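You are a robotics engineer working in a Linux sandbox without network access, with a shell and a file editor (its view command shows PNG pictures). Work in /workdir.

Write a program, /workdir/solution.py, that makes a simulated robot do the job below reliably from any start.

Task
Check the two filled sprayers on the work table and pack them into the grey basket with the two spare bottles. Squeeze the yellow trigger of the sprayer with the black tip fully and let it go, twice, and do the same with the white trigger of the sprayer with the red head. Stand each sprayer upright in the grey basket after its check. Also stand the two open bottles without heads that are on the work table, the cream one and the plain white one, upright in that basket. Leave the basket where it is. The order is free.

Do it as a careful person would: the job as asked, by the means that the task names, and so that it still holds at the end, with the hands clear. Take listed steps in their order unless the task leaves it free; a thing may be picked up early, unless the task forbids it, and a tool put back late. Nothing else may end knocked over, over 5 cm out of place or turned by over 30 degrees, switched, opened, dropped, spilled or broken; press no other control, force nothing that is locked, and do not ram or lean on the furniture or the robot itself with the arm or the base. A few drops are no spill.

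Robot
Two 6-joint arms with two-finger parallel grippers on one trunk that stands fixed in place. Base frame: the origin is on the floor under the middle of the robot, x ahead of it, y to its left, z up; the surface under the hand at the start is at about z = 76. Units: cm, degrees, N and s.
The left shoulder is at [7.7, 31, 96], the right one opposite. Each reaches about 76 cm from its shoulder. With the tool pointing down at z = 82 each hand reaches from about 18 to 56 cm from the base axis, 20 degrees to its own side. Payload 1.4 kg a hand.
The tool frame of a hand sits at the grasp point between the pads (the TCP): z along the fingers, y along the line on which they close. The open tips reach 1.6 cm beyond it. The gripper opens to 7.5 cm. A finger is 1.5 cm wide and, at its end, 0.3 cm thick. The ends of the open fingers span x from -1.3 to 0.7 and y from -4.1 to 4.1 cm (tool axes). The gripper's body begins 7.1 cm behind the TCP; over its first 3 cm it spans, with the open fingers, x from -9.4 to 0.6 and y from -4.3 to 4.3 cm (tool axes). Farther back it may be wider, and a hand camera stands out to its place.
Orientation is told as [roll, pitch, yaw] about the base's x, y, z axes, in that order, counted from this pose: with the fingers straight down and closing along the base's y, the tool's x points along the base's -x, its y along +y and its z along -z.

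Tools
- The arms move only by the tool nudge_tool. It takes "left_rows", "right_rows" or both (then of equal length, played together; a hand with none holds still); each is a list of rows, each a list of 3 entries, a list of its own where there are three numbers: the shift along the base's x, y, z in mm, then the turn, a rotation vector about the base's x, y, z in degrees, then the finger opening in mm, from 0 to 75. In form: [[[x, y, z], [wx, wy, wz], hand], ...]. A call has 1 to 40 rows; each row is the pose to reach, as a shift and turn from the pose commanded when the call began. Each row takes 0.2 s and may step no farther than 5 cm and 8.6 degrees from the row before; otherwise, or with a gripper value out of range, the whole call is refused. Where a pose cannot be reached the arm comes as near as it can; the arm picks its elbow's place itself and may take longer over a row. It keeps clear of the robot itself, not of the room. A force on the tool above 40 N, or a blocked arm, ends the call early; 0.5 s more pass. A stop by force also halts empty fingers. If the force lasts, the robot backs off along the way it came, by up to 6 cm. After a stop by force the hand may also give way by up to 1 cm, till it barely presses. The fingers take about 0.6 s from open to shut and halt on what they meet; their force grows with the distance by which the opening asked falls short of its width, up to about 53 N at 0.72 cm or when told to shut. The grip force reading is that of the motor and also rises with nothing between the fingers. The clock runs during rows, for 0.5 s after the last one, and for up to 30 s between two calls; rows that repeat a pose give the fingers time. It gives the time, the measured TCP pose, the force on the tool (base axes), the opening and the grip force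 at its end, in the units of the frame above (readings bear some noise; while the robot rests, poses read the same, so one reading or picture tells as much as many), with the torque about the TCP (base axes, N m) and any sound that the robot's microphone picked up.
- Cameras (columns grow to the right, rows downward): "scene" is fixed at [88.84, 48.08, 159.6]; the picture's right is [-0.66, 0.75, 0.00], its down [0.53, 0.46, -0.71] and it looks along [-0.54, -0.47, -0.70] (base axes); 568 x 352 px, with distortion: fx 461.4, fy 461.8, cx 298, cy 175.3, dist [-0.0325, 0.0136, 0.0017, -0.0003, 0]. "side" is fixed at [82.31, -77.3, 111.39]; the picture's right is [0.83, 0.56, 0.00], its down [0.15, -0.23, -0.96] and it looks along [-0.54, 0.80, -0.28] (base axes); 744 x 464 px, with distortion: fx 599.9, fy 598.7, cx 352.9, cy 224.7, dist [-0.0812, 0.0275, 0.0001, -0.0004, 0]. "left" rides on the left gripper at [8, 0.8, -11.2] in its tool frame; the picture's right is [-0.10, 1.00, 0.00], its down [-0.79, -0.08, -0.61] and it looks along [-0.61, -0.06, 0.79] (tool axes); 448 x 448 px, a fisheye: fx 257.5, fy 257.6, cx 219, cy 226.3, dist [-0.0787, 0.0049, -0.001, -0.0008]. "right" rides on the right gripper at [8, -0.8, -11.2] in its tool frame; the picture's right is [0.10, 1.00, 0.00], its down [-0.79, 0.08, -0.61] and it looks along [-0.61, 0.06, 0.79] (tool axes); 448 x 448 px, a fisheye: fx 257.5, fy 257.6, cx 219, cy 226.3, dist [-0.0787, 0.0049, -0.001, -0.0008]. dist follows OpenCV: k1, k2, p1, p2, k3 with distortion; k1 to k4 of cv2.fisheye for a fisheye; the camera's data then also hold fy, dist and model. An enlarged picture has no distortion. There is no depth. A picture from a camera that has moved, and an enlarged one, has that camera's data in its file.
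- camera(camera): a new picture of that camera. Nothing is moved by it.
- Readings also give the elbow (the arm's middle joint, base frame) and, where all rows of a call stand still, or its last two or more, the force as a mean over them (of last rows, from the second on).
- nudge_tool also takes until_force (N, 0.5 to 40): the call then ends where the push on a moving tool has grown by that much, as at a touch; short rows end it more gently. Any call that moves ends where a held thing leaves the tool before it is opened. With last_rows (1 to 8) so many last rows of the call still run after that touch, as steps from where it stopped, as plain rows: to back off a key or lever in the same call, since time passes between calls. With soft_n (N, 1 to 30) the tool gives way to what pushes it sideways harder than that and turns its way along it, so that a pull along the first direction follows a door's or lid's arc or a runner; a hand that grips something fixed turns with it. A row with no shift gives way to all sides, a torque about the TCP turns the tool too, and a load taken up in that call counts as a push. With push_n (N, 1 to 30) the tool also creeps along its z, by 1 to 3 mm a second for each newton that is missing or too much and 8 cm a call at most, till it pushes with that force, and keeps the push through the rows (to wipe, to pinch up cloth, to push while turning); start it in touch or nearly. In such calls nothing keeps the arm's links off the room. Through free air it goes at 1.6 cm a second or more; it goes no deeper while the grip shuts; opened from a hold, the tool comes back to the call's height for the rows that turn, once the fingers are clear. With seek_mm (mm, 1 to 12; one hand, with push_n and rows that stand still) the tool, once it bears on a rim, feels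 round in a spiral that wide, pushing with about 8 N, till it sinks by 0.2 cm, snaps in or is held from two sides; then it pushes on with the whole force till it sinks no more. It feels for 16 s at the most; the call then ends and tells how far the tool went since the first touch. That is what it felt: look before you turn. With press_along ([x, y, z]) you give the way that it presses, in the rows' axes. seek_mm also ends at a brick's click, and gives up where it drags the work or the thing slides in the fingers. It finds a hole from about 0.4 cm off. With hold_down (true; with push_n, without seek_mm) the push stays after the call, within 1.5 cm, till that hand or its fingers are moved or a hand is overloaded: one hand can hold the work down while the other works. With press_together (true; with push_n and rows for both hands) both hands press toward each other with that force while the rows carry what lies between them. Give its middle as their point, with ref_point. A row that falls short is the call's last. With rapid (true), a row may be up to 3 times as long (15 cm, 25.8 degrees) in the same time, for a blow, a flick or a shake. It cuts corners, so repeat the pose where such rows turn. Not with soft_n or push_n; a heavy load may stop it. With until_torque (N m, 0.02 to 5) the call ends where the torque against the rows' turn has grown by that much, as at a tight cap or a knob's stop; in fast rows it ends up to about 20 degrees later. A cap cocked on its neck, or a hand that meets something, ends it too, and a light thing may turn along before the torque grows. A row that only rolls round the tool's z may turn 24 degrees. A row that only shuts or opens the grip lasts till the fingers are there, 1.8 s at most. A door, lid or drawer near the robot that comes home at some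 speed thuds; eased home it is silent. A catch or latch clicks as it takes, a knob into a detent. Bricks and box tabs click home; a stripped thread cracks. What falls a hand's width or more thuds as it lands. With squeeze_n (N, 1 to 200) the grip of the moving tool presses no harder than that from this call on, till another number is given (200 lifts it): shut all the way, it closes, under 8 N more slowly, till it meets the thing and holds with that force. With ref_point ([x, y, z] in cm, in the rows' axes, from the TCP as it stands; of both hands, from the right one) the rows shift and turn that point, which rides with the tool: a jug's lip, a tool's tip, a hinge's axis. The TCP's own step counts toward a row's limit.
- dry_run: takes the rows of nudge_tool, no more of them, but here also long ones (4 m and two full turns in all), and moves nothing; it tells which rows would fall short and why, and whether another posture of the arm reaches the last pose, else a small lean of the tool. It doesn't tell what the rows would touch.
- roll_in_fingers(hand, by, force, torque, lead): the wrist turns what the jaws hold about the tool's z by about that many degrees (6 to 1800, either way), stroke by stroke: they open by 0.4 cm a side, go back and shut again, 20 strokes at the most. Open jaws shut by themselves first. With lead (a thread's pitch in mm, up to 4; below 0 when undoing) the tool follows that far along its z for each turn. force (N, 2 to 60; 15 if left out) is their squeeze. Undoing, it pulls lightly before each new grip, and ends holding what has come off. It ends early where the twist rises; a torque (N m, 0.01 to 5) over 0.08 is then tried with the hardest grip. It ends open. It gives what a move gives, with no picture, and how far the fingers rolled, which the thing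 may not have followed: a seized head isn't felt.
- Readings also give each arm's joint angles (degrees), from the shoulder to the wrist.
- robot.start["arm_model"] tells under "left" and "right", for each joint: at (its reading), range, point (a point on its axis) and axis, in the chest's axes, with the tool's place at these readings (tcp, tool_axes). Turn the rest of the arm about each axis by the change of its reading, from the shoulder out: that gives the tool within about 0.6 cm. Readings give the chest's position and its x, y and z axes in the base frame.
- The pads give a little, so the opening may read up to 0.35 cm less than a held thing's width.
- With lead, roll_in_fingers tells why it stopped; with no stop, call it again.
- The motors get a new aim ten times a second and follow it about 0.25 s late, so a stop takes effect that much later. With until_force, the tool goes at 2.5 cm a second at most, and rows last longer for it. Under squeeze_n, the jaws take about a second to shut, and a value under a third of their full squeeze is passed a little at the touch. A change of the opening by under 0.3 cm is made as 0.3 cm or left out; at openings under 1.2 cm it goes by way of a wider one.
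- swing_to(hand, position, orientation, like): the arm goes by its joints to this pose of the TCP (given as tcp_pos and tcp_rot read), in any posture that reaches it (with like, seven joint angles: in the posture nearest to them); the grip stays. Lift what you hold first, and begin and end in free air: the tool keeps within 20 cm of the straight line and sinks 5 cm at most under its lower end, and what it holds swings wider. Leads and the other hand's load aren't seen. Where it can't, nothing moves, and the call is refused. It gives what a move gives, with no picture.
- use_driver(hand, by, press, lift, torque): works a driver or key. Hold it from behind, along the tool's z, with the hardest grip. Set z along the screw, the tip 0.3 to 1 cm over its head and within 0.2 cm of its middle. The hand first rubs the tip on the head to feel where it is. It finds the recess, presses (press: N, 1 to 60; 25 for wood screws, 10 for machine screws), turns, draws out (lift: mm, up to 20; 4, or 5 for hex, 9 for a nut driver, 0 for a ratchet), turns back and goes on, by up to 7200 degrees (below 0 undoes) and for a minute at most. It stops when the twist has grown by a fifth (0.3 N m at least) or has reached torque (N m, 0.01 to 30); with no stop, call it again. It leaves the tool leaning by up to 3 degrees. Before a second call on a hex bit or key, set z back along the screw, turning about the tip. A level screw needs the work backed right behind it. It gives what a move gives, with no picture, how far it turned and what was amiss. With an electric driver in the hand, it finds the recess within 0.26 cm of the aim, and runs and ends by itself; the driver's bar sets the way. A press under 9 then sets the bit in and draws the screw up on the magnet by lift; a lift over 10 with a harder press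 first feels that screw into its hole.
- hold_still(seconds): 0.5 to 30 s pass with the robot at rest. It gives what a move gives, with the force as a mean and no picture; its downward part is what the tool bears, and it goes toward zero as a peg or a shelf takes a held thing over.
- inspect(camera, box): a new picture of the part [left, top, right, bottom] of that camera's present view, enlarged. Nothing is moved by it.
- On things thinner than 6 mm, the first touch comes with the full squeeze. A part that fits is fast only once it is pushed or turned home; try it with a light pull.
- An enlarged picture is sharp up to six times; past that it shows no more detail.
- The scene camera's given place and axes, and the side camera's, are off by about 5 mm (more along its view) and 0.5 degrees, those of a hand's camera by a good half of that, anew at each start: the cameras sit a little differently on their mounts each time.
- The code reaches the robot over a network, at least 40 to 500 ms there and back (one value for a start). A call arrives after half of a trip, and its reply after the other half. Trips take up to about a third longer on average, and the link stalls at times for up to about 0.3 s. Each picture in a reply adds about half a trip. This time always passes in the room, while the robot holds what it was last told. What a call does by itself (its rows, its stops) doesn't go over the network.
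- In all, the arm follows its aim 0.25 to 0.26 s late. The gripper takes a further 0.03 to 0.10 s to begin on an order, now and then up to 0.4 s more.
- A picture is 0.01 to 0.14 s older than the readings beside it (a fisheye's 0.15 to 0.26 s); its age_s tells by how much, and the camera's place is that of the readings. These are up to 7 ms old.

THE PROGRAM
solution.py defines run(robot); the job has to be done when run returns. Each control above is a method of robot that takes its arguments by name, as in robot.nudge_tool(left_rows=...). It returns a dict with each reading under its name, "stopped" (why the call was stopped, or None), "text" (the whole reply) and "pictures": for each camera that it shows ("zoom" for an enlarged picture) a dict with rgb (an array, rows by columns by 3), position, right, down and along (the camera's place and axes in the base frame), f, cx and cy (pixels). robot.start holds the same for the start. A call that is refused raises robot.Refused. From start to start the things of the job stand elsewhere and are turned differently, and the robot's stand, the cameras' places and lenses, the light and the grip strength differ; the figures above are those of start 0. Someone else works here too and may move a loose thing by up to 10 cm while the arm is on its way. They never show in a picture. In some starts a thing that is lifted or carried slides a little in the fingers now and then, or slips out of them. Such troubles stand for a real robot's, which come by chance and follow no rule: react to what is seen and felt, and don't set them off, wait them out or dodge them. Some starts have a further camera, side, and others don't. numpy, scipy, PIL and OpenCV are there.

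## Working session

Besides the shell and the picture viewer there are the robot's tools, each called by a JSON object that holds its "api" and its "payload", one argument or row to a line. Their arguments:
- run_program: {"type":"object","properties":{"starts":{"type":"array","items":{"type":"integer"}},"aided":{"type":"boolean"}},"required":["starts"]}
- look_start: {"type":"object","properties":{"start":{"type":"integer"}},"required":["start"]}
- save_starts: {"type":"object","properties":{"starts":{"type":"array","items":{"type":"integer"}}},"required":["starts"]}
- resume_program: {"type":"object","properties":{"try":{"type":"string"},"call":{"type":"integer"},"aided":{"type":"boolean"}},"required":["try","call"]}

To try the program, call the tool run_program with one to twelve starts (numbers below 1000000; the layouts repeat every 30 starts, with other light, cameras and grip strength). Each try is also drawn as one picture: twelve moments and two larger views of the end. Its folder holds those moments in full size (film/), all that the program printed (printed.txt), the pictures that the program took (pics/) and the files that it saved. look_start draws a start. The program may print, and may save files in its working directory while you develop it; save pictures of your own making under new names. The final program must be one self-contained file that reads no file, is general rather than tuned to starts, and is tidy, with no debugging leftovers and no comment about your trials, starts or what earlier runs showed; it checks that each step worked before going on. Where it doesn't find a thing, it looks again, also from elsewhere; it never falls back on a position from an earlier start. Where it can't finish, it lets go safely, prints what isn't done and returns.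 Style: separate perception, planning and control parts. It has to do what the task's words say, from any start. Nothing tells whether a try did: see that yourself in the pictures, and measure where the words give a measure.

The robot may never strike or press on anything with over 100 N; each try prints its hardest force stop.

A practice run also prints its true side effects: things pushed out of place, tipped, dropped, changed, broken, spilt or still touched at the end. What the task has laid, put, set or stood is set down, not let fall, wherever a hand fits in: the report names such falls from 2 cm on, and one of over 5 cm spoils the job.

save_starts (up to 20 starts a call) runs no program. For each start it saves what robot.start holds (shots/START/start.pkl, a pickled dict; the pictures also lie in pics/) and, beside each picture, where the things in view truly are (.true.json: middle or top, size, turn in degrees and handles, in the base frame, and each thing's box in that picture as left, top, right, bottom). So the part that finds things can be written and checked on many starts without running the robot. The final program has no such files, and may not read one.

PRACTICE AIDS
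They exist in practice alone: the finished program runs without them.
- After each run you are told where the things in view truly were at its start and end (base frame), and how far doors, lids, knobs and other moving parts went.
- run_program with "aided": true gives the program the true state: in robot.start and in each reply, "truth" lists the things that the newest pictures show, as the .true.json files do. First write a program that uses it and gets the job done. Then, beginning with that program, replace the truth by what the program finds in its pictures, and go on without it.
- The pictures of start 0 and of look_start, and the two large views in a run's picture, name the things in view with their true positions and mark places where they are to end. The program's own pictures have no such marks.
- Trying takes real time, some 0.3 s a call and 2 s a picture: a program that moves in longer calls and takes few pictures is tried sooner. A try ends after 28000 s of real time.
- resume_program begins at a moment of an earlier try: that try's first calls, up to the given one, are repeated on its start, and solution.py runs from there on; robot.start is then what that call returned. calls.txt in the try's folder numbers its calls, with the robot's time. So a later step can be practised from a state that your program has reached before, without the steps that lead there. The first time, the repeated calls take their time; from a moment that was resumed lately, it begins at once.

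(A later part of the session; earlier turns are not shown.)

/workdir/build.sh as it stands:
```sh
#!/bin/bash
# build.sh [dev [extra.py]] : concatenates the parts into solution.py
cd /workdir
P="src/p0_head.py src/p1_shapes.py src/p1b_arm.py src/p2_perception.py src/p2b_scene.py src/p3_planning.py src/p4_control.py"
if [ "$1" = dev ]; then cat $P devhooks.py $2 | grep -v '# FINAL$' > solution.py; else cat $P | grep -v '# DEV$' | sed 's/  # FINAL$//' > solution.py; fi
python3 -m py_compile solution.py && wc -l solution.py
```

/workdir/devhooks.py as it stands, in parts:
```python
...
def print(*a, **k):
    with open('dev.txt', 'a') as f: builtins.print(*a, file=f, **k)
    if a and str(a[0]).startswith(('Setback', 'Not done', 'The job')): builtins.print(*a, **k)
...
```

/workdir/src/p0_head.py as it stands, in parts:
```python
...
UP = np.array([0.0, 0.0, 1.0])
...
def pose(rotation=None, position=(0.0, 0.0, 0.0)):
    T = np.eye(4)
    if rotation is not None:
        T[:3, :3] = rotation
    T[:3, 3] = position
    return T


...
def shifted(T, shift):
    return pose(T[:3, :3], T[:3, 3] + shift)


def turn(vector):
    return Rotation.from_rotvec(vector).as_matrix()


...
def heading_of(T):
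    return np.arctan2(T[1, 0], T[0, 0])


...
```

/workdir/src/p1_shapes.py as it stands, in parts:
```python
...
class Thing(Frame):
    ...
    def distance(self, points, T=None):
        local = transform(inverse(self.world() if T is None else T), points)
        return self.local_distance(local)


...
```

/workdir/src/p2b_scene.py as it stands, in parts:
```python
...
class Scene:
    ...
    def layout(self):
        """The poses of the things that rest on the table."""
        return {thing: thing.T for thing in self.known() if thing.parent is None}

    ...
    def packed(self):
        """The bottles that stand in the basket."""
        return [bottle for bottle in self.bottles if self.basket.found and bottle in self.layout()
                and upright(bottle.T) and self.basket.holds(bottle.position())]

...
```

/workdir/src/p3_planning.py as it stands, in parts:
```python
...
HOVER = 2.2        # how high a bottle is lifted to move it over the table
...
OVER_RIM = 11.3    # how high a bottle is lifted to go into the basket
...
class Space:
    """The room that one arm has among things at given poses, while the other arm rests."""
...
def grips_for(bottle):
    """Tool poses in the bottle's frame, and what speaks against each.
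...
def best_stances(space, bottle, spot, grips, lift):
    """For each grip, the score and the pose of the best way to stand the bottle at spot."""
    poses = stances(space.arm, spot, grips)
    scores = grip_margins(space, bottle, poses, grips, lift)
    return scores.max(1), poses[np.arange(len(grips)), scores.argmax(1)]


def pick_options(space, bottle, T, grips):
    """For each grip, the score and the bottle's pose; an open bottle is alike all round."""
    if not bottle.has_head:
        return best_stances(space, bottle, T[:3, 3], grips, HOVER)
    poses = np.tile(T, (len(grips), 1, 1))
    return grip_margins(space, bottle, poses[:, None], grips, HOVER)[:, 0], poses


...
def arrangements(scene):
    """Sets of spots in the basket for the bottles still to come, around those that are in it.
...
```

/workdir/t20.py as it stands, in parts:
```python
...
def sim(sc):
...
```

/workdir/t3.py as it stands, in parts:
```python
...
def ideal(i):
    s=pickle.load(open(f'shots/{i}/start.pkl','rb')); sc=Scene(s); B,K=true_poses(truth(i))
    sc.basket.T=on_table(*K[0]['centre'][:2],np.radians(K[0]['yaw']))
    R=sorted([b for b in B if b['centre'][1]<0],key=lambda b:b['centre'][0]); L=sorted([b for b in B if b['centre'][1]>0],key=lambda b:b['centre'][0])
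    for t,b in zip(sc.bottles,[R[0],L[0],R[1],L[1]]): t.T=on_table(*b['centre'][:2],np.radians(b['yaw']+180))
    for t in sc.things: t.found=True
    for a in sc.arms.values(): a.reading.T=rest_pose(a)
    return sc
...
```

```bash
cd /workdir; export OMP_NUM_THREADS=1; cat > t34.py <<'EOF'
from t20 import *
np.set_printoptions(precision=1,suppress=True,linewidth=150)
def moved(i,shift=10):
    sc=ideal(i%30); rng=np.random.default_rng(i)
    front=sc.sprayers[0].T[0,3]-8; right=sc.sprayers[0].T[1,3]-18
    while 1:
        t=sc.things[rng.integers(1,5)]; a=rng.uniform(0,6.3); r=rng.uniform(4,shift)
        T=shifted(t.T,(r*np.cos(a),r*np.sin(a),0))@pose(turn(UP*np.radians(rng.uniform(-25,25))))
        if all(o.distance(T[:3,3]+[0,0,5.6])>5.5 for o in sc.things if o is not t) and T[0,3]>front+4 and T[1,3]>right+4 and T[1,3]<48: break
    t.T=T; return sc
if __name__=='__main__':
  for i in (111,132,144):
    sc=moved(i); print(i,sim(sc))
    for t in sc.things: print('  ',t.name,t.T[:3,3],round(np.degrees(heading_of(t.T))),t in sc.packed())
    for b in sc.bottles:
        if b in sc.packed(): continue
        grips,_=grips_for(b)
        for arm in sc.arms.values():
            sp=Space(sc,arm,sc.layout(),b)
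            print(b.name,arm.name,'due',b.squeezes_due,'pick',pick_options(sp,b,b.T,grips)[0].max().round(1),'free',best_stances(sp,b,b.T[:3,3],grips,HOVER)[0].max().round(1), [(s[:2],best_stances(sp,b,s,grips,OVER_RIM)[0].max().round(1)) for g,S in arrangements(sc)[:1] for s in S])
EOF
python3 t34.py
```

```text
111 (False, ['sq2.0', 'sq1.9', 'rb p55 1.7[2 2.3]', 'lSt p65 1.5[2 3.0]', 'lb p45 1.7[2 2.7]', 'NOPLAN'])
   grey basket [61.9  9.  76. ] 167 False
   sprayer with the red head [65.9 13.  76.3] -16 True
   sprayer with the black tip [45.4 38.2 76. ] 98 False
   first open bottle [57.9  5.  76.3] 34 True
   second open bottle [54.3 15.7 76.3] -17 True
sprayer with the black tip left due 0 pick -0.1 free 2.0 [(array([69.5,  2.3]), np.float64(0.3))]
sprayer with the black tip right due 0 pick -9.0 free -2.9 [(array([69.5,  2.3]), np.float64(1.0))]
132 (False, ['sq2.0', 'sq1.9', 'lb p55 1.6[2 2.2]', 'rSt p75 1.4[2 3.0]', 'NOPLAN'])
   grey basket [56.8 -2.7 76. ] -88 False
   sprayer with the red head [ 46.  -33.5  76. ] -88 False
   sprayer with the black tip [61.7 -5.5 76.3] 24 True
   first open bottle [ 58.  -32.4  76. ] 3 False
   second open bottle [61.3  6.4 76.3] -53 True
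sprayer with the red head left due 0 pick -4.1 free 0.5 [(array([51.9,  0.1]), np.float64(1.9)), (array([ 52.3, -11.8]), np.float64(1.8))]
sprayer with the red head right due 0 pick 0.2 free 2.0 [(array([51.9,  0.1]), np.float64(1.9)), (array([ 52.3, -11.8]), np.float64(1.9))]
first open bottle left due 0 pick -8.7 free -8.7 [(array([51.9,  0.1]), np.float64(1.9)), (array([ 52.3, -11.8]), np.float64(1.8))]
first open bottle right due 0 pick 1.7 free 1.7 [(array([51.9,  0.1]), np.float64(1.9)), (array([ 52.3, -11.8]), np.float64(1.9))]
144 (False, ['sq2.0', 'lb p35 1.7[3 2.1]', '(turn lSt p70 1.0[1 1.5] -60 +0)', 'rSt p40 1.7[2 2.3]', 'rb p45 1.8[2 2.6]', 'NOPLAN'])
   grey basket [48.  -0.3 76. ] 84 False
   sprayer with the red head [43.5  3.2 76.3] 41 True
   sprayer with the black tip [47.4 29.1 76. ] 70 False
   first open bottle [52.5 -3.8 76.3] 29 True
   second open bottle [53.7  8.  76.3] -25 True
sprayer with the black tip left due 2 pick 1.7 free 2.0 [(array([42.3, -8.6]), np.float64(1.9))]
sprayer with the black tip right due 2 pick 0.5 free 1.7 [(array([42.3, -8.6]), np.float64(2.0))]
```

```bash
cd /workdir; rm -rf src_bak7; cp -r src src_bak7; ./build.sh; awk 'length>100' solution.py; grep -n "DEV\|FINAL\|dev_\|truth\|open(" solution.py; python3 -m pyflakes solution.py 2>&1 | head; cat src/p0_head.py
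```

```text
2015 solution.py
python3.13: No module named pyflakes
"""Check two trigger sprayers and stand them, with two spare bottles, in a basket.

Lengths are in cm and poses are 4 x 4 matrices in the robot's base frame.
The file has six parts: geometry, shapes, arms, perception, planning and control.

Perception finds the things and the hands by fitting their outlines to the pictures.
Planning picks the next step from what is known. Control carries that step out and
checks it; after a setback it clears the hands, looks again and has the rest planned anew.
"""
import collections
import itertools

import cv2
import numpy as np
from scipy.linalg import block_diag
from scipy.sparse.csgraph import dijkstra
from scipy.spatial.transform import Rotation

TABLE_Z = 76.0
HANDS = ("left", "right")
UP = np.array([0.0, 0.0, 1.0])
RANDOM = np.random.default_rng(0)


# ---------------------------------------------------------------------------
# Geometry
# ---------------------------------------------------------------------------

TOOL_DOWN = np.diag([-1.0, 1.0, -1.0])


def pose(rotation=None, position=(0.0, 0.0, 0.0)):
    T = np.eye(4)
    if rotation is not None:
        T[:3, :3] = rotation
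    T[:3, 3] = position
    return T


def inverse(T):
    return np.linalg.inv(T)


def transform(T, points):
    return np.asarray(points, float) @ T[:3, :3].T + T[:3, 3]


def shifted(T, shift):
    return pose(T[:3, :3], T[:3, 3] + shift)


def turn(vector):
    return Rotation.from_rotvec(vector).as_matrix()


def turn_between(A, B):
    """Rotation vector, in base axes, that takes pose A to pose B."""
    return Rotation.from_matrix(B[:3, :3] @ A[:3, :3].T).as_rotvec()


def nudges(steps, pivot):
    """For each step, the pose that turns by step[3:] about pivot and shifts by step[:3]."""
    poses = np.tile(np.eye(4), (len(steps), 1, 1))
    poses[:, :3, :3] = turn(steps[:, 3:])
    poses[:, :3, 3] = pivot - poses[:, :3, :3] @ pivot + steps[:, :3]
    return poses


def on_table(x, y, heading=0.0, z=TABLE_Z):
    return pose(turn(UP * heading), (x, y, z))


def heading_of(T):
    return np.arctan2(T[1, 0], T[0, 0])


def upright(T):
    return T[2, 2] > 0.7


def unit(v):
    return v / np.maximum(np.linalg.norm(v, axis=-1, keepdims=True), 1e-9)


def raised(poses, height):
    return pose(position=height * UP) @ poses


def turned(T, angles, axis=UP):
    """T turned on its spot about an axis by each of angles (degrees)."""
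    poses = np.tile(T, (len(angles), 1, 1))
    poses[:, :3, :3] = turn(np.radians(angles)[:, None] * axis) @ T[:3, :3]
    return poses


def between(A, B, shares):
    """Poses on the straight ways from the poses A to the poses B: ways by shares by 4 by 4."""
    turns = Rotation.from_matrix(B[:, :3, :3] @ np.swapaxes(A[:, :3, :3], 1, 2)).as_rotvec()
    partial = turn((turns[:, None] * shares[:, None]).reshape(-1, 3)).reshape(len(A), -1, 3, 3)
    poses = np.repeat(A[:, None], len(shares), axis=1)
    poses[..., :3, :3] = partial @ poses[..., :3, :3]
    poses[..., :3, 3] += (B - A)[:, None, :3, 3] * shares[:, None]
    return poses


def separation(A, B):
    """How far apart poses are, a turn counting as the way of a point 15 cm out."""
    cosine = ((A[..., :3, :3] * B[..., :3, :3]).sum((-1, -2)) - 1) / 2
    angle = np.arccos(np.clip(cosine, -1, 1))
    return np.hypot(np.linalg.norm((A - B)[..., :3, 3], axis=-1), 15 * angle)


def spread(shift, angle):
    """How far a frame may be off, as a map from six numbers of unit size to a shift and a turn."""
    return np.diag(np.r_[np.full(3, shift), np.radians(np.full(3, angle))])


def tool_axes(pitch, heading):
    """Tool leaning by pitch from straight down towards heading (both in degrees)."""
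    return Rotation.from_euler("xyz", [0, -pitch, heading], degrees=True).as_matrix() @ TOOL_DOWN
```

```bash
cd /workdir; cat src/p2_perception.py
```

```text
# ---------------------------------------------------------------------------
# Perception: outlines of the known shapes are searched for and fitted to edges
# ---------------------------------------------------------------------------

WORK_AREA = (np.array([22.0, -54.0]), np.array([82.0, 54.0]))


def sigmoid(x):
    return 0.5 + 0.5 * np.tanh(x / 2)


def camera_pose(data):
    axes = np.column_stack([data["right"], data["down"], data["along"]])
    return pose(Rotation.from_matrix(axes).as_matrix(), data["position"])


class Camera(Frame):
    """A lens at a pose; hand is the frame that it rides on, if any."""

    def __init__(self, data, hand=None):
        super().__init__(camera_pose(data))
        self.hand = hand
        self.attach(hand)
        self.nominal = self.T.copy()
        self.focal = np.array([data["f"], data.get("fy", data["f"])])
        self.centre = np.array([data["cx"], data["cy"]])
        self.fisheye = data.get("model") == "fisheye"
        self.dist = np.r_[data.get("dist", []), np.zeros(5)][:5]
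        self.wood = None

    def to_pixels(self, local):
        x, y, z = np.moveaxis(local, -1, 0)
        k = self.dist
        if self.fisheye:
            r = np.hypot(x, y)
            angle = np.minimum(np.arctan2(r, z), 1.4)
            a2 = angle * angle
            gain = angle * (1 + a2 * (k[0] + a2 * (k[1] + a2 * (k[2] + a2 * k[3])))) / (r + 1e-9)
            u, v = x * gain, y * gain
        else:
            depth = np.maximum(z, 0.6 * np.hypot(x, y) + 1e-9)
            x, y = x / depth, y / depth
            r2 = x * x + y * y
            gain = 1 + r2 * (k[0] + r2 * (k[1] + r2 * k[4]))
            u = x * gain + 2 * k[2] * x * y + k[3] * (r2 + 2 * x * x)
            v = y * gain + k[2] * (r2 + 2 * y * y) + 2 * k[3] * x * y
        return np.stack([u, v], -1) * self.focal + self.centre

    def project(self, points):
        return self.to_pixels(transform(inverse(self.world()), points))

    def position(self):
        return self.world()[:3, 3]


class Picture:
    """One picture, as colour features and as maps of how much each pixel looks like each tone."""

    def __init__(self, camera, rgb):
        self.camera = camera
        self.rgb = rgb  # DEV
        self.size = np.array(rgb.shape[1::-1])
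        smooth = np.moveaxis(cv2.GaussianBlur(rgb.astype(np.float32), (0, 0), 0.8), -1, 0)
        r, g, b = np.log(smooth + 8)
        light = (r + g + b) / 3
        self.features = np.dstack([0.5 * light, r - b, 1.2 * (r - g)])
        r, g, b = np.log(smooth + 3)
        rows, columns = np.indices(rgb.shape[:2])
        self.blind = np.zeros(rgb.shape[:2], bool)
        if camera.fisheye:
            radius = np.hypot(columns - camera.centre[0], rows - camera.centre[1])
            self.blind = radius > 0.88 * camera.focal[0]
        self.blind[:3] = self.blind[-3:] = self.blind[:, :3] = self.blind[:, -3:] = True
        if camera.wood is None:
            camera.wood = self._table_colour(r - g, g - b)
        redness, yellowness = r - g - camera.wood[0], g - b - camera.wood[1]
        red = sigmoid((redness - 0.42) / 0.08)
        yellow = (sigmoid((yellowness - 3 * redness - 0.55) / 0.12)
                  * sigmoid((yellowness + 0.1) / 0.1))
        plain = sigmoid((-0.36 - redness - yellowness) / 0.07) * (1 - red)
        dark = sigmoid((np.percentile(light, 80) - 1.25 - light) / 0.12)
        in_shade = 0.65 * dark if camera.fisheye else 0.0
        self.tones = np.stack([plain * (1 - dark), *np.maximum([plain, red, yellow], in_shade),
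                               dark * (1 - red)])
        self.sketches = {}

    def _table_colour(self, redness, yellowness):
        """The colour of the table's wood, against which the camera's colour cast is judged."""
        grid = np.mgrid[36:80:0.5, -36:50:0.5, TABLE_Z:TABLE_Z + 1].reshape(3, -1).T
        at = self.index(self.camera.project(grid))
        colours = np.c_[redness[at], yellowness[at]][~self.blind[at]]
        warmth = colours.sum(1)
        return np.median(colours[warmth > 0.7 * np.percentile(warmth, 90)], axis=0)

    def index(self, pixels):
        at = np.clip(pixels + 0.5, 0, self.size - 1).astype(np.intp)
        return at[..., 1], at[..., 0]

    def sketch(self, owner, pieces=(), balls=()):
        """Note how far away owner is at each pixel that it covers."""
        eye = self.camera.position()
        shapes = []
        for piece in pieces:
            outline = cv2.convexHull(np.round(self.camera.project(piece)).astype(np.int32))
            shapes.append((np.linalg.norm(piece.mean(0) - eye), outline, piece.mean(0)))
        for *centre, radius in balls:
            distance = np.linalg.norm(centre - eye)
            size = int(self.camera.focal[0] * (radius + 0.7) / max(distance, radius + 1))
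            u, v = np.round(self.camera.project(centre)).astype(int)
            circle = cv2.ellipse2Poly((int(u), int(v)), (size, size), 0, 0, 360, 30)
            shapes.append((distance - radius, circle, centre))
        depth = np.full(self.blind.shape, np.inf, np.float32)
        ahead = self.camera.world()[:3, 2]
        for distance, outline, centre in sorted(shapes, key=lambda shape: -shape[0]):
            if unit(centre - eye) @ ahead > 0.3:
                cv2.fillConvexPoly(depth, outline, float(distance))
        self.sketches[owner] = cv2.erode(depth, np.ones((5, 5)))

    def free_depth(self, thing):
        """Up to what distance the view of thing is free, at each pixel."""
        depth = np.where(self.blind, 0, np.inf).astype(np.float32)
        for owner, other in self.sketches.items():
            if owner is not thing:
                depth = np.minimum(depth, other)
        return depth


class Outline:
    """Points along the outline of a shape as seen from one camera, with outward normals."""

    def __init__(self, parts, T, camera, spacing):
        eye = camera.position()
        clouds = [transform(T, part.points) for part in parts]
        ahead = unit(np.vstack(clouds).mean(0) - eye)
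        across = unit(np.cross(ahead, [0.3, 0.2, 1.0]))
        axes = np.array([across, np.cross(ahead, across), ahead])

        def flatten(points):
            local = (points - eye) @ axes.T
            return local[:, :2] / np.maximum(local[:, 2:], 0.5)

        loops = [cloud[cv2.convexHull(np.float32(1000 * flatten(cloud)), returnPoints=False)[:, 0]]
                 for cloud in clouds]
        points, tangents, owner = [], [], []
        for k, loop in enumerate(loops):
            sides = np.roll(loop, -1, 0) - loop
            seen_length = np.linalg.norm(np.cross(sides, unit(loop - eye)), axis=1) + 1e-9
            along = np.r_[0, np.cumsum(seen_length)]
            marks = np.arange(spacing / 2, along[-1], spacing)
            i = np.searchsorted(along, marks) - 1
            points.append(loop[i] + sides[i] * ((marks - along[i]) / seen_length[i])[:, None])
            tangents.append(sides[i])
            owner.append(np.full(len(i), k))
        points, tangents, owner = np.vstack(points), np.vstack(tangents), np.concatenate(owner)
        layers = np.array([part.layer for part in parts])[owner]
        flat, keep = flatten(points), np.ones(len(points), bool)
        for k, loop in enumerate(loops):
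            corners = flatten(loop)
            sides = np.roll(corners, -1, 0) - corners
            outward = unit(np.c_[sides[:, 1], -sides[:, 0]])
            beyond = (flat @ outward.T - (corners * outward).sum(1)).max(1)
            keep &= (beyond > 1 / camera.focal[0]) | (owner == k) | (layers > parts[k].layer)
        self.points = points[keep]
        self.normals = unit(np.cross(tangents[keep], self.points - eye))
        self.tones = np.array([part.tone for part in parts])[owner[keep]]
        self.weights = np.array([part.weight for part in parts])[owner[keep]]


def evidence(picture, outline, free, placements, slack):
    """Compare the picture with the outline at many placements (maps into camera axes).

    Returns, for each, the support found and the share of the outline that is in view.
    """
    camera = picture.camera
    distance = np.linalg.norm(outline.points - camera.position(), axis=1)
    step = outline.normals * np.maximum(slack, 1.6 * distance / camera.focal[0])[:, None]
    turns, shifts = np.swapaxes(placements[:, :3, :3], 1, 2), placements[:, None, :3, 3]
    local = (outline.points - step) @ turns + shifts
    inner = picture.index(camera.to_pixels(local))
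    outer = picture.index(camera.to_pixels((outline.points + step) @ turns + shifts))
    reach = np.linalg.norm(local, axis=-1) - 2.0
    seen = ((free[inner] > reach) & (free[outer] > reach)) * outline.weights
    like_inner = picture.tones[(outline.tones,) + inner]
    like_outer = picture.tones[(outline.tones,) + outer]
    contrast = np.linalg.norm(picture.features[inner] - picture.features[outer], axis=-1)
    stands_out = np.maximum(1 - like_outer, 0.7 * np.clip((contrast - 0.03) / 0.1, 0, 1))
    support = like_inner * stands_out - 0.6 * (1 - like_inner)
    total = max(outline.weights.sum(), 1e-6)
    return (support * seen).sum(-1) / total, seen.sum(-1) / total


def match(pictures, thing, parts=None, T=None, slack=0.25):
    """How well thing fits at its pose (at most 1), and how many whole outlines that rests on."""
    support = seen = 0.0
    for picture in pictures:
        camera = picture.camera
        outline = Outline(parts or thing.parts, thing.world() if T is None else T, camera, 0.5)
        found = evidence(picture, outline, picture.free_depth(thing),
                         inverse(camera.world())[None], slack)
        support, seen = support + found[0][0], seen + found[1][0]
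    return support / max(seen, 0.05), seen


def scan(pictures, thing, parts, poses, slack, spacing):
    """The support that all pictures give to each of many poses that differ by a shift."""
    total = np.zeros(len(poses))
    keys = np.c_[np.floor(poses[:, :2, 3] / 8), np.round(poses[:, :2, :3].reshape(-1, 6), 3)]
    _, tile_of = np.unique(keys + 0.0, axis=0, return_inverse=True)
    for picture in pictures:
        free, to_camera = picture.free_depth(thing), inverse(picture.camera.world())
        for tile in range(tile_of.max() + 1):
            members = np.flatnonzero(tile_of.ravel() == tile)
            middle = pose(poses[members[0], :3, :3], poses[members, :3, 3].mean(0))
            outline = Outline(parts, middle, picture.camera, spacing)
            placements = to_camera @ poses[members] @ inverse(middle)
            total[members] += evidence(picture, outline, free, placements, slack)[0]
    return total


def table_poses(rests, low, high, step):
    """Each of the poses rests, moved to each point of a grid between the corners low and high."""
    xs, ys = (np.arange(low[k], high[k] + step / 2, step) for k in (0, 1))
    spots = np.stack(np.meshgrid(xs, ys), -1).reshape(-1, 2)
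    poses = np.repeat(rests, len(spots), axis=0)
    poses[:, :2, 3] = np.tile(spots, (len(rests), 1))
    return poses


def poses_near(rests, reach, step):
    """Each of the poses rests, moved to each point of a grid around where they are."""
    return table_poses(rests, rests[0, :2, 3] - reach, rests[0, :2, 3] + reach, step)


def peaks(poses, scores, count, apart):
    """The best few poses that lie well apart."""
    best = []
    for i in np.argsort(-scores):
        if all(np.linalg.norm(poses[i, :3, 3] - T[:3, 3]) > apart for T in best):
            best.append(poses[i])
            if len(best) == count:
                break
    return best


def possible_poses(thing, reach):
    """Where to search: within reach of a thing that is found, else anywhere.

    A bottle that has gone missing may also have fallen over.
    """
    if isinstance(thing, Basket):
        rests = turned(on_table(*thing.position()[:2]), np.arange(0, 180, 7.5))
        return (poses_near(rests, reach, 1.5) if thing.found else
                table_poses(rests, WORK_AREA[0] + [6, 30], WORK_AREA[1] - [8, 30], 1.5))
    if thing.found:
        return poses_near(thing.T[None], reach, 1.0)
    poses = table_poses([on_table(0, 0)], *WORK_AREA, 1.0)
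    if thing.seen_before:
        fallen = turned(on_table(*thing.position()[:2]) @ ON_SIDE, range(0, 360, 12))
        poses = np.concatenate([poses, poses_near(fallen, 24, 1.5)])
    return poses


def search_basket(pictures, basket, poses):
    """The basket's likeliest pose near one of poses."""
    rim = basket.parts[1:2]
    poses = np.concatenate([poses_near(turned(T, range(-6, 7, 2)), 1.5, 0.5) for T in
                            peaks(poses, scan(pictures, basket, rim, poses, 0.9, 2.5), 3, 3.0)])
    return poses[scan(pictures, basket, basket.parts, poses, 0.35, 1.2).argmax()]


def search_bottle(pictures, bottle, poses, others):
    """The bottle's likeliest pose near one of poses that is clear of the others, or None."""
    round_parts = bottle.parts[:3]
    for other in others:
        poses = poses[other.distance(poses[:, :3, 3] + 6.5 * poses[:, :3, 2]) > 3.2]
    if not len(poses):
        return None
    candidates = []
    for T in peaks(poses, scan(pictures, bottle, round_parts, poses, 0.6, 1.2), 5, 4.0):
        near = poses_near(turned(T, [0] if upright(T) else range(-9, 10, 3)), 1.25, 0.25)
        T = near[scan(pictures, bottle, round_parts, near, 0.25, 0.7).argmax()]
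        if bottle.has_head:
            near = poses_near(turned(T, range(0, 360, 10), T[:3, 2]), 0.3, 0.3)
            heads = scan(pictures, bottle, bottle.parts[2:], near, 0.3, 0.5)
            T = near[heads.argmax()]
        fit, seen = match(pictures, bottle, T=T)
        candidates.append((fit * seen + (heads.max() if bottle.has_head else 0), T))
    return max(candidates, key=lambda candidate: candidate[0])[1]


def find_edges(picture, points, normals, tones, reach):
    """Search along each normal for the likeliest edge.

    Returns its offset in pixels, its weight, and how the offset depends on the point's position.
    """
    camera = picture.camera
    pixels = camera.project(points)
    slopes = np.stack([(camera.project(points + 0.01 * axis) - pixels) / 0.01
                       for axis in np.eye(3)], -1)
    tangents = np.cross(normals, points - camera.position())
    along = unit(np.einsum("nij,nj->ni", slopes, tangents))
    outward = np.c_[along[:, 1], -along[:, 0]]
    outward *= np.sign(np.einsum("ni,nij,nj->n", outward, slopes, normals))[:, None]
    steps = np.arange(-reach - 2, reach + 3)
    line = pixels[:, None] + outward[:, None] * steps[None, :, None]
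    profile = sum(cv2.remap(picture.features, np.float32(line + side * along[:, None]), None,
                            cv2.INTER_LINEAR) for side in (-1.2, 0, 1.2)) / 3
    strength = np.linalg.norm(profile[:, 2:] - profile[:, :-2], axis=-1)
    before, here, after = strength[:, :-2], strength[:, 1:-1], strength[:, 2:]
    like = picture.tones[(tones[:, None],) + picture.index(line)]
    plausible = 0.15 + like[:, :-4] * (1.3 - 0.6 * like[:, 4:])
    score = (np.minimum(here, 0.2 + 0.1 * here) * (here >= before) * (here >= after) * plausible
             * np.exp(-0.5 * (steps[2:-2] / (0.7 * reach)) ** 2))
    best = (np.arange(len(points)), score.argmax(1))
    bend = np.minimum(before[best] - 2 * here[best] + after[best], -1e-6)
    offsets = steps[2:-2][best[1]] + np.clip(0.5 * (before[best] - after[best]) / bend, -0.5, 0.5)
    weights = (np.clip((here[best] - 0.015) / 0.08, 0, 1) * np.minimum(plausible[best], 1)
               * (score[best] > 0))
    return offsets, weights, np.einsum("ni,nij->nj", outward, slopes)


def adjust(measure, spreads, reaches, expected=None):
    """Move the frames in spreads until the measured edge offsets vanish, as far as is likely.

    measure(reach) yields (thing, camera, points, offsets, weights, slopes).
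    expected gives the likeliest pose of frames that have already been moved from it.
    """
    frames = list(spreads)
    sigma = block_diag(*spreads.values())
    moved = np.linalg.pinv(sigma) @ np.concatenate(
        [frame.step_from((expected or {}).get(frame, frame.T)) for frame in frames])
    for reach in reaches:
        rows, offsets, weights = [], [], []
        for thing, camera, points, offset, weight, slopes in measure(reach):
            block = np.zeros((len(points), len(sigma)))
            for k, frame in enumerate(frames):
                sign = (frame in thing.chain()) - (frame in camera.chain())
                if sign:
                    T = frame.world()
                    lever = np.cross(points - transform(T, frame.pivot), slopes)
                    block[:, 6 * k:6 * k + 6] = sign * np.c_[slopes @ T[:3, :3], lever @ T[:3, :3]]
            rows.append(block @ sigma)
            offsets.append(offset)
            weights.append(weight)
        if not rows:
            return
        J, offsets, weights = np.vstack(rows), np.concatenate(offsets), np.concatenate(weights)
        step = np.zeros(len(sigma))
        for scale in np.array([1.0, 0.6, 0.4, 0.3, 0.3]) * reach:
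            weighted = J.T * (weights / (1 + ((offsets - J @ step) / scale) ** 2))
            step = np.linalg.solve(weighted @ J + np.eye(len(sigma)), weighted @ offsets - moved)
        moved += step
        for frame, change in zip(frames, (sigma @ step).reshape(-1, 6)):
            frame.T = frame.T @ nudges(change[None], frame.pivot)[0]


def fit_outlines(pictures, things, spreads, reaches, expected=None):
    """Fit the outlines of things to all pictures at once."""
    free = {(picture, thing): picture.free_depth(thing) for picture in pictures for thing in things}

    def measure(reach):
        for (picture, thing), depth in free.items():
            camera = picture.camera
            distance = np.linalg.norm(thing.position() + 10 * UP - camera.position())
            outline = Outline(thing.parts, thing.world(), camera,
                              max(0.25, 4 * distance / camera.focal[0]))
            at = picture.index(camera.project(outline.points))
            seen = depth[at] > np.linalg.norm(outline.points - camera.position(), axis=1) - 2.0
            if seen.sum() > 5:
                points = outline.points[seen]
                offsets, weights, slopes = find_edges(picture, points, outline.normals[seen],
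                                                      outline.tones[seen], reach)
                yield thing, camera, points, offsets, weights * outline.weights[seen] / 3, slopes

    adjust(measure, spreads, reaches, expected)


def fit_camera_mount(picture, width):
    """Correct where a hand's camera sits on its hand, from the outline of the open fingers."""
    camera = picture.camera
    side = np.repeat(np.arange(9), [4, 6, 6, 3, 1, 6, 5, 4, 4])
    share = np.concatenate([(np.arange(n) + 0.5) / n for n in np.bincount(side)])[:, None]

    def measure(reach):
        for sign in (1, -1):
            corners = transform(camera.hand.world(),
                                (FINGER_OUTLINE + [0, width / 2, 0]) * [1, sign, 1])
            tangents = corners[side + 1] - corners[side]
            points = corners[side] + tangents * share
            normals = sign * unit(np.cross(tangents, points - camera.position()))
            offsets, weights, slopes = find_edges(picture, points, normals,
                                                  np.full(len(side), DARK), reach)
            yield camera.hand, camera, points, offsets, 2 * weights, slopes

    adjust(measure, {camera: spread(0.3, 0.25)}, (14, 10, 7, 5, 3, 2, 2))


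def aim_hand(picture, things, limit):
    """Turn the hand's frame about its camera, by up to limit degrees, to bring things into line."""
    camera = picture.camera
    pans = np.radians(np.arange(-limit, limit + 0.1, 1.0))
    rolls = np.radians(np.arange(-limit, limit + 0.1, limit / 3))
    turns = np.tile(np.eye(4), (len(pans) ** 2 * len(rolls), 1, 1))
    turns[:, :3, :3] = turn(list(itertools.product(pans, pans, rolls)))
    placements = turns @ inverse(camera.world())
    total = sum(evidence(picture, Outline(thing.parts[:3], thing.world(), camera, 1.5),
                         picture.free_depth(thing), placements, 0.8)[0]
                * (2 if isinstance(thing, Basket) else 1) for thing in things)
    camera.hand.T = camera.hand.T @ camera.T @ inverse(turns[total.argmax()]) @ inverse(camera.T)


def shake(frame, sigma, pictures, things):
    """Try many poses of frame, up to a few sigma off, and go on from the one that fits best."""
    views = []
    for picture, thing in itertools.product(pictures, things):
        camera = picture.camera
        if (frame in thing.chain()) != (frame in camera.chain()):
            outline = Outline(thing.parts, thing.world(), camera, 0.12 * thing.radius)
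            free = picture.free_depth(thing)
            if evidence(picture, outline, free, inverse(camera.world())[None], 0.3)[1] > 0.15:
                weight = min(1, 25 / np.linalg.norm(thing.position() + 10 * UP - camera.position()))
                views.append((picture, outline, free, weight, frame in thing.chain()))
    steps, centre, start = RANDOM.normal(size=(900, 6)), np.zeros(6), frame.world()
    for size in (1.2, 0.7, 0.4, 0.2):
        tries = np.vstack([centre, centre + size * steps])
        moves = start @ nudges(tries @ sigma.T, frame.pivot) @ inverse(start)
        scores = -0.008 * (tries ** 2).sum(1)
        for picture, outline, free, weight, rides in views:
            placements = inverse(picture.camera.world()) @ (moves if rides else inverse(moves))
            scores += weight * evidence(picture, outline, free, placements, 0.4 * size)[0]
        centre = tries[np.argsort(-scores)[:5]].mean(0)
    frame.T = frame.T @ nudges(centre[None] @ sigma.T, frame.pivot)[0]
```

```bash
cd /workdir; cat src/p2b_scene.py
```

```text
def quality(pictures, thing):
    """How well the pictures bear out a thing's pose, head and all, and how much of it they see."""
    fit, seen = match(pictures, thing, slack=0.35)
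    if thing.has_head and upright(thing.world()):
        head_fit, head_seen = match(pictures, thing, thing.parts[2:], slack=0.3)
        if head_seen > 0.3:
            fit = min(fit, head_fit + 0.1)
    return fit, seen


def agreement(picture, things):
    """How well a picture bears out all the things in it."""
    fits, seen = np.array([match([picture], thing) for thing in things]).reshape(-1, 2).T
    return fits @ seen / max(seen.sum(), 0.6)


def trigger_angle(picture, sprayer):
    """How far the picture shows the trigger to be pulled in (degrees)."""
    angles = np.arange(-4, TRIGGER_TRAVEL + 5, 2)
    fits = [match([picture], sprayer, trigger_parts(sprayer.trim, angle), slack=0.15)
            for angle in angles]
    return angles[np.argmax([fit * seen for fit, seen in fits])]


class Scene:
    """What is known about the things, the hands and the cameras."""

    def __init__(self, start):
        self.basket = Basket()
        self.sprayers = [Sprayer("sprayer with the red head", RED, GREY, RED),
                         Sprayer("sprayer with the black tip", GREY, YELLOW, DARK)]
        self.spares = [Bottle("first open bottle"), Bottle("second open bottle")]
        self.bottles = self.sprayers + self.spares
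        self.things = [self.basket] + self.bottles
        self.arms = {name: Arm(name) for name in HANDS}
        self.note(start)
        self.cameras = {name: Camera(data, self.arms[name].hand if name in HANDS else None)
                        for name, data in start["pictures"].items()}
        for name, arm in self.arms.items():
            fit_camera_mount(Picture(self.cameras[name], start["pictures"][name]["rgb"]), arm.width)
            self.cameras[name].wood = None

    def note(self, reply):
        """Take in the arms' readings."""
        for name, arm in self.arms.items():
            axes = Rotation.from_euler("xyz", reply[name + "_tcp_rot"], degrees=True).as_matrix()
            arm.move_to(pose(axes @ TOOL_DOWN, reply[name + "_tcp_pos"]))
            arm.width = reply[name + "_grip_width"]

    def known(self):
        return [thing for thing in self.things if thing.found]

    def layout(self):
        """The poses of the things that rest on the table."""
        return {thing: thing.T for thing in self.known() if thing.parent is None}

    def other(self, arm):
        return next(other for other in self.arms.values() if other is not arm)

    def packed(self):
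        """The bottles that stand in the basket."""
        return [bottle for bottle in self.bottles if self.basket.found and bottle in self.layout()
                and upright(bottle.T) and self.basket.holds(bottle.position())]

    def develop(self, shots):
        """Pictures from what the cameras returned, by camera name."""
        for name, arm in self.arms.items():
            if name in shots:
                arm.move_to(camera_pose(shots[name]) @ inverse(self.cameras[name].nominal))
        pictures = [Picture(self.cameras[name], data["rgb"]) for name, data in shots.items()]
        self.sketch(pictures)
        return pictures

    def sketch(self, pictures):
        """Note in each picture what the arms and the things hide."""
        for picture in pictures:
            picture.sketches = {}
            for arm in self.arms.values():
                if picture.camera.hand is arm.hand:
                    picture.sketch(arm, [transform(arm.tool(), piece)
                                         for piece in gripper_pieces(arm.width)])
                else:
                    picture.sketch(arm, balls=arm.balls())
            for thing in self.known():
                picture.sketch(thing, [transform(thing.world(), piece) for piece in thing.pieces()])

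    def detect(self, pictures, thing, least=0.4, reach=None):
        """Search for thing, and adopt the best pose if it fits at least that well."""
        poses = possible_poses(thing, reach)
        if thing is self.basket:
            T = search_basket(pictures, thing, poses)
        else:
            # A missing sprayer may have been taken for an open bottle.
            doubtful = self.spares if thing.has_head and not thing.found else []
            T = search_bottle(pictures, thing, poses,
                              [other for other in self.known() if other not in [thing] + doubtful])
        if T is None:
            return False
        before, thing.T = thing.T, T
        fit_outlines(pictures, [thing], {thing: thing.leeway(0.5, 5)}, (4, 3))
        fit, seen = quality(pictures, thing)
        print("   detect", thing.name, np.round(thing.position(), 1), round(fit, 2), round(seen, 2), "" if upright(thing.T) else "LYING")  # DEV
        if fit < least or seen < 0.35:
            thing.T = before
            return False
        thing.found = thing.seen_before = True
        self.drop_doubles()
        self.sketch(pictures)
        return True

    def drop_doubles(self):
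        """An open bottle that seems to be where a sprayer is has to be searched for again."""
        for spare, sprayer in itertools.product(self.spares, self.sprayers):
            if sprayer.found and np.linalg.norm(spare.position() - sprayer.position()) < 5.0:
                spare.found = False

    def review(self, pictures, gone_below):
        """Search anew for resting things that don't look as expected. True if one was moved."""
        moved = False
        for thing in self.layout():
            fit, seen = quality(pictures, thing)
            print(f" {fit:.2f}/{seen:.1f}", end="")  # DEV
            if seen > 0.3 and fit < 0.55:
                least = max(0.4, fit + (0.1 if seen > 1.2 else 0.25))
                if self.detect(pictures, thing, least, 13 if fit < 0.3 else 3):
                    moved = True
                elif fit < gone_below and seen > 0.8:
                    thing.found = False
        print()  # DEV
        return moved

    def hand_views(self, pictures):
        """The pictures that come from a hand's camera, each with its arm."""
        return [(arm, picture) for arm in self.arms.values() for picture in pictures
                if picture.camera.hand is arm.hand]

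    def learn(self, pictures):
        """Keep a hand's correction if its picture bears it out, and drop it otherwise."""
        for arm, picture in self.hand_views(pictures):
            print(f"   agree {arm.name[0]} {agreement(picture, self.layout()):.2f} step", np.round(arm.hand.step_from(arm.errors(arm.reading.T[None])[0]) * [1, 1, 1, 57, 57, 57], 1))  # DEV
            if agreement(picture, self.layout()) > 0.4:
                arm.learn()
            arm.move_to(arm.reading.T)

    def survey(self, pictures):
        """Find what is missing, and bring all cameras into line with each other."""
        fixed = [picture for picture in pictures if picture.camera.hand is None]
        self.drop_doubles()
        self.review(fixed, 0.35)
        expected = {picture.camera: picture.camera.nominal for picture in fixed}
        expected.update({arm.hand: arm.hand.T for arm in self.arms.values()})
        for views in (fixed, pictures):
            for thing in 2 * self.things:
                # The cameras disagree until they have been aligned on a first find.
                if not thing.found and self.detect(views if self.known() else views[:1], thing):
                    self.align(views, (12, 8, 5, 3), expected)
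            for arm, picture in self.hand_views(pictures):
                if self.known() and agreement(picture, self.known()) < 0.45:
                    aim_hand(picture, self.known(), 9)
            self.align(pictures, (12, 8, 5, 3), expected)
            self.review(pictures, 0.35)
        self.align(pictures, (5, 3, 2, 2), expected)
        self.learn(pictures)
        if "driver" in globals().get("DEV", ()): dev_draw(DEV["driver"], pictures)  # DEV

    def align(self, pictures, reaches, expected):
        """Fit the things, the fixed cameras and the hands to the pictures together."""
        spreads = {thing: thing.leeway(1.0, 8) for thing in self.layout()}
        spreads.update({picture.camera: spread(0.4, 0.4) for picture in pictures
                        if picture.camera.hand is None})
        spreads.update({arm.hand: arm.doubt() for arm, _ in self.hand_views(pictures)})
        self.sketch(pictures)
        fit_outlines(pictures, self.known(), spreads, reaches, expected)
        self.sketch(pictures)

    def refine(self, pictures, touched):
        """Fit the hands, what they hold and the resting things to new pictures."""
        loose = {arm.load: GRIP_PLAY for arm in self.arms.values() if arm.load}
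        for arm, _ in self.hand_views(pictures):
            arm.move_to(arm.reading.T)
            loose[arm.hand] = arm.doubt()
        expected = {frame: frame.T for frame in loose}
        for frame, sigma in loose.items():
            shake(frame, sigma, pictures, self.known())
            self.sketch(pictures)
        for thing in self.layout():
            shift = 0.7 if thing is touched else 0.15
            if len(pictures) > 1:
                may_turn = thing.has_head or not upright(thing.T)
                loose[thing] = thing.leeway(shift, 3 if may_turn else 0.5)
            elif np.linalg.norm((thing.position() - pictures[0].camera.position())[:2]) < 22:
                loose[thing] = thing.leeway(shift, 0.3)
        fit_outlines(pictures, self.known(), loose, (9, 6, 4, 3, 3), expected)
        self.sketch(pictures)

    def update(self, pictures, touched=None):
        """Take in new pictures. With the fixed cameras, things that were moved are found again."""
        fixed = [picture for picture in pictures if picture.camera.hand is None]
        self.review(fixed, 0.1)
        self.refine(pictures, touched)
        if fixed and self.review(pictures, 0.1):
            self.refine(pictures, touched)
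        self.learn(pictures)
```

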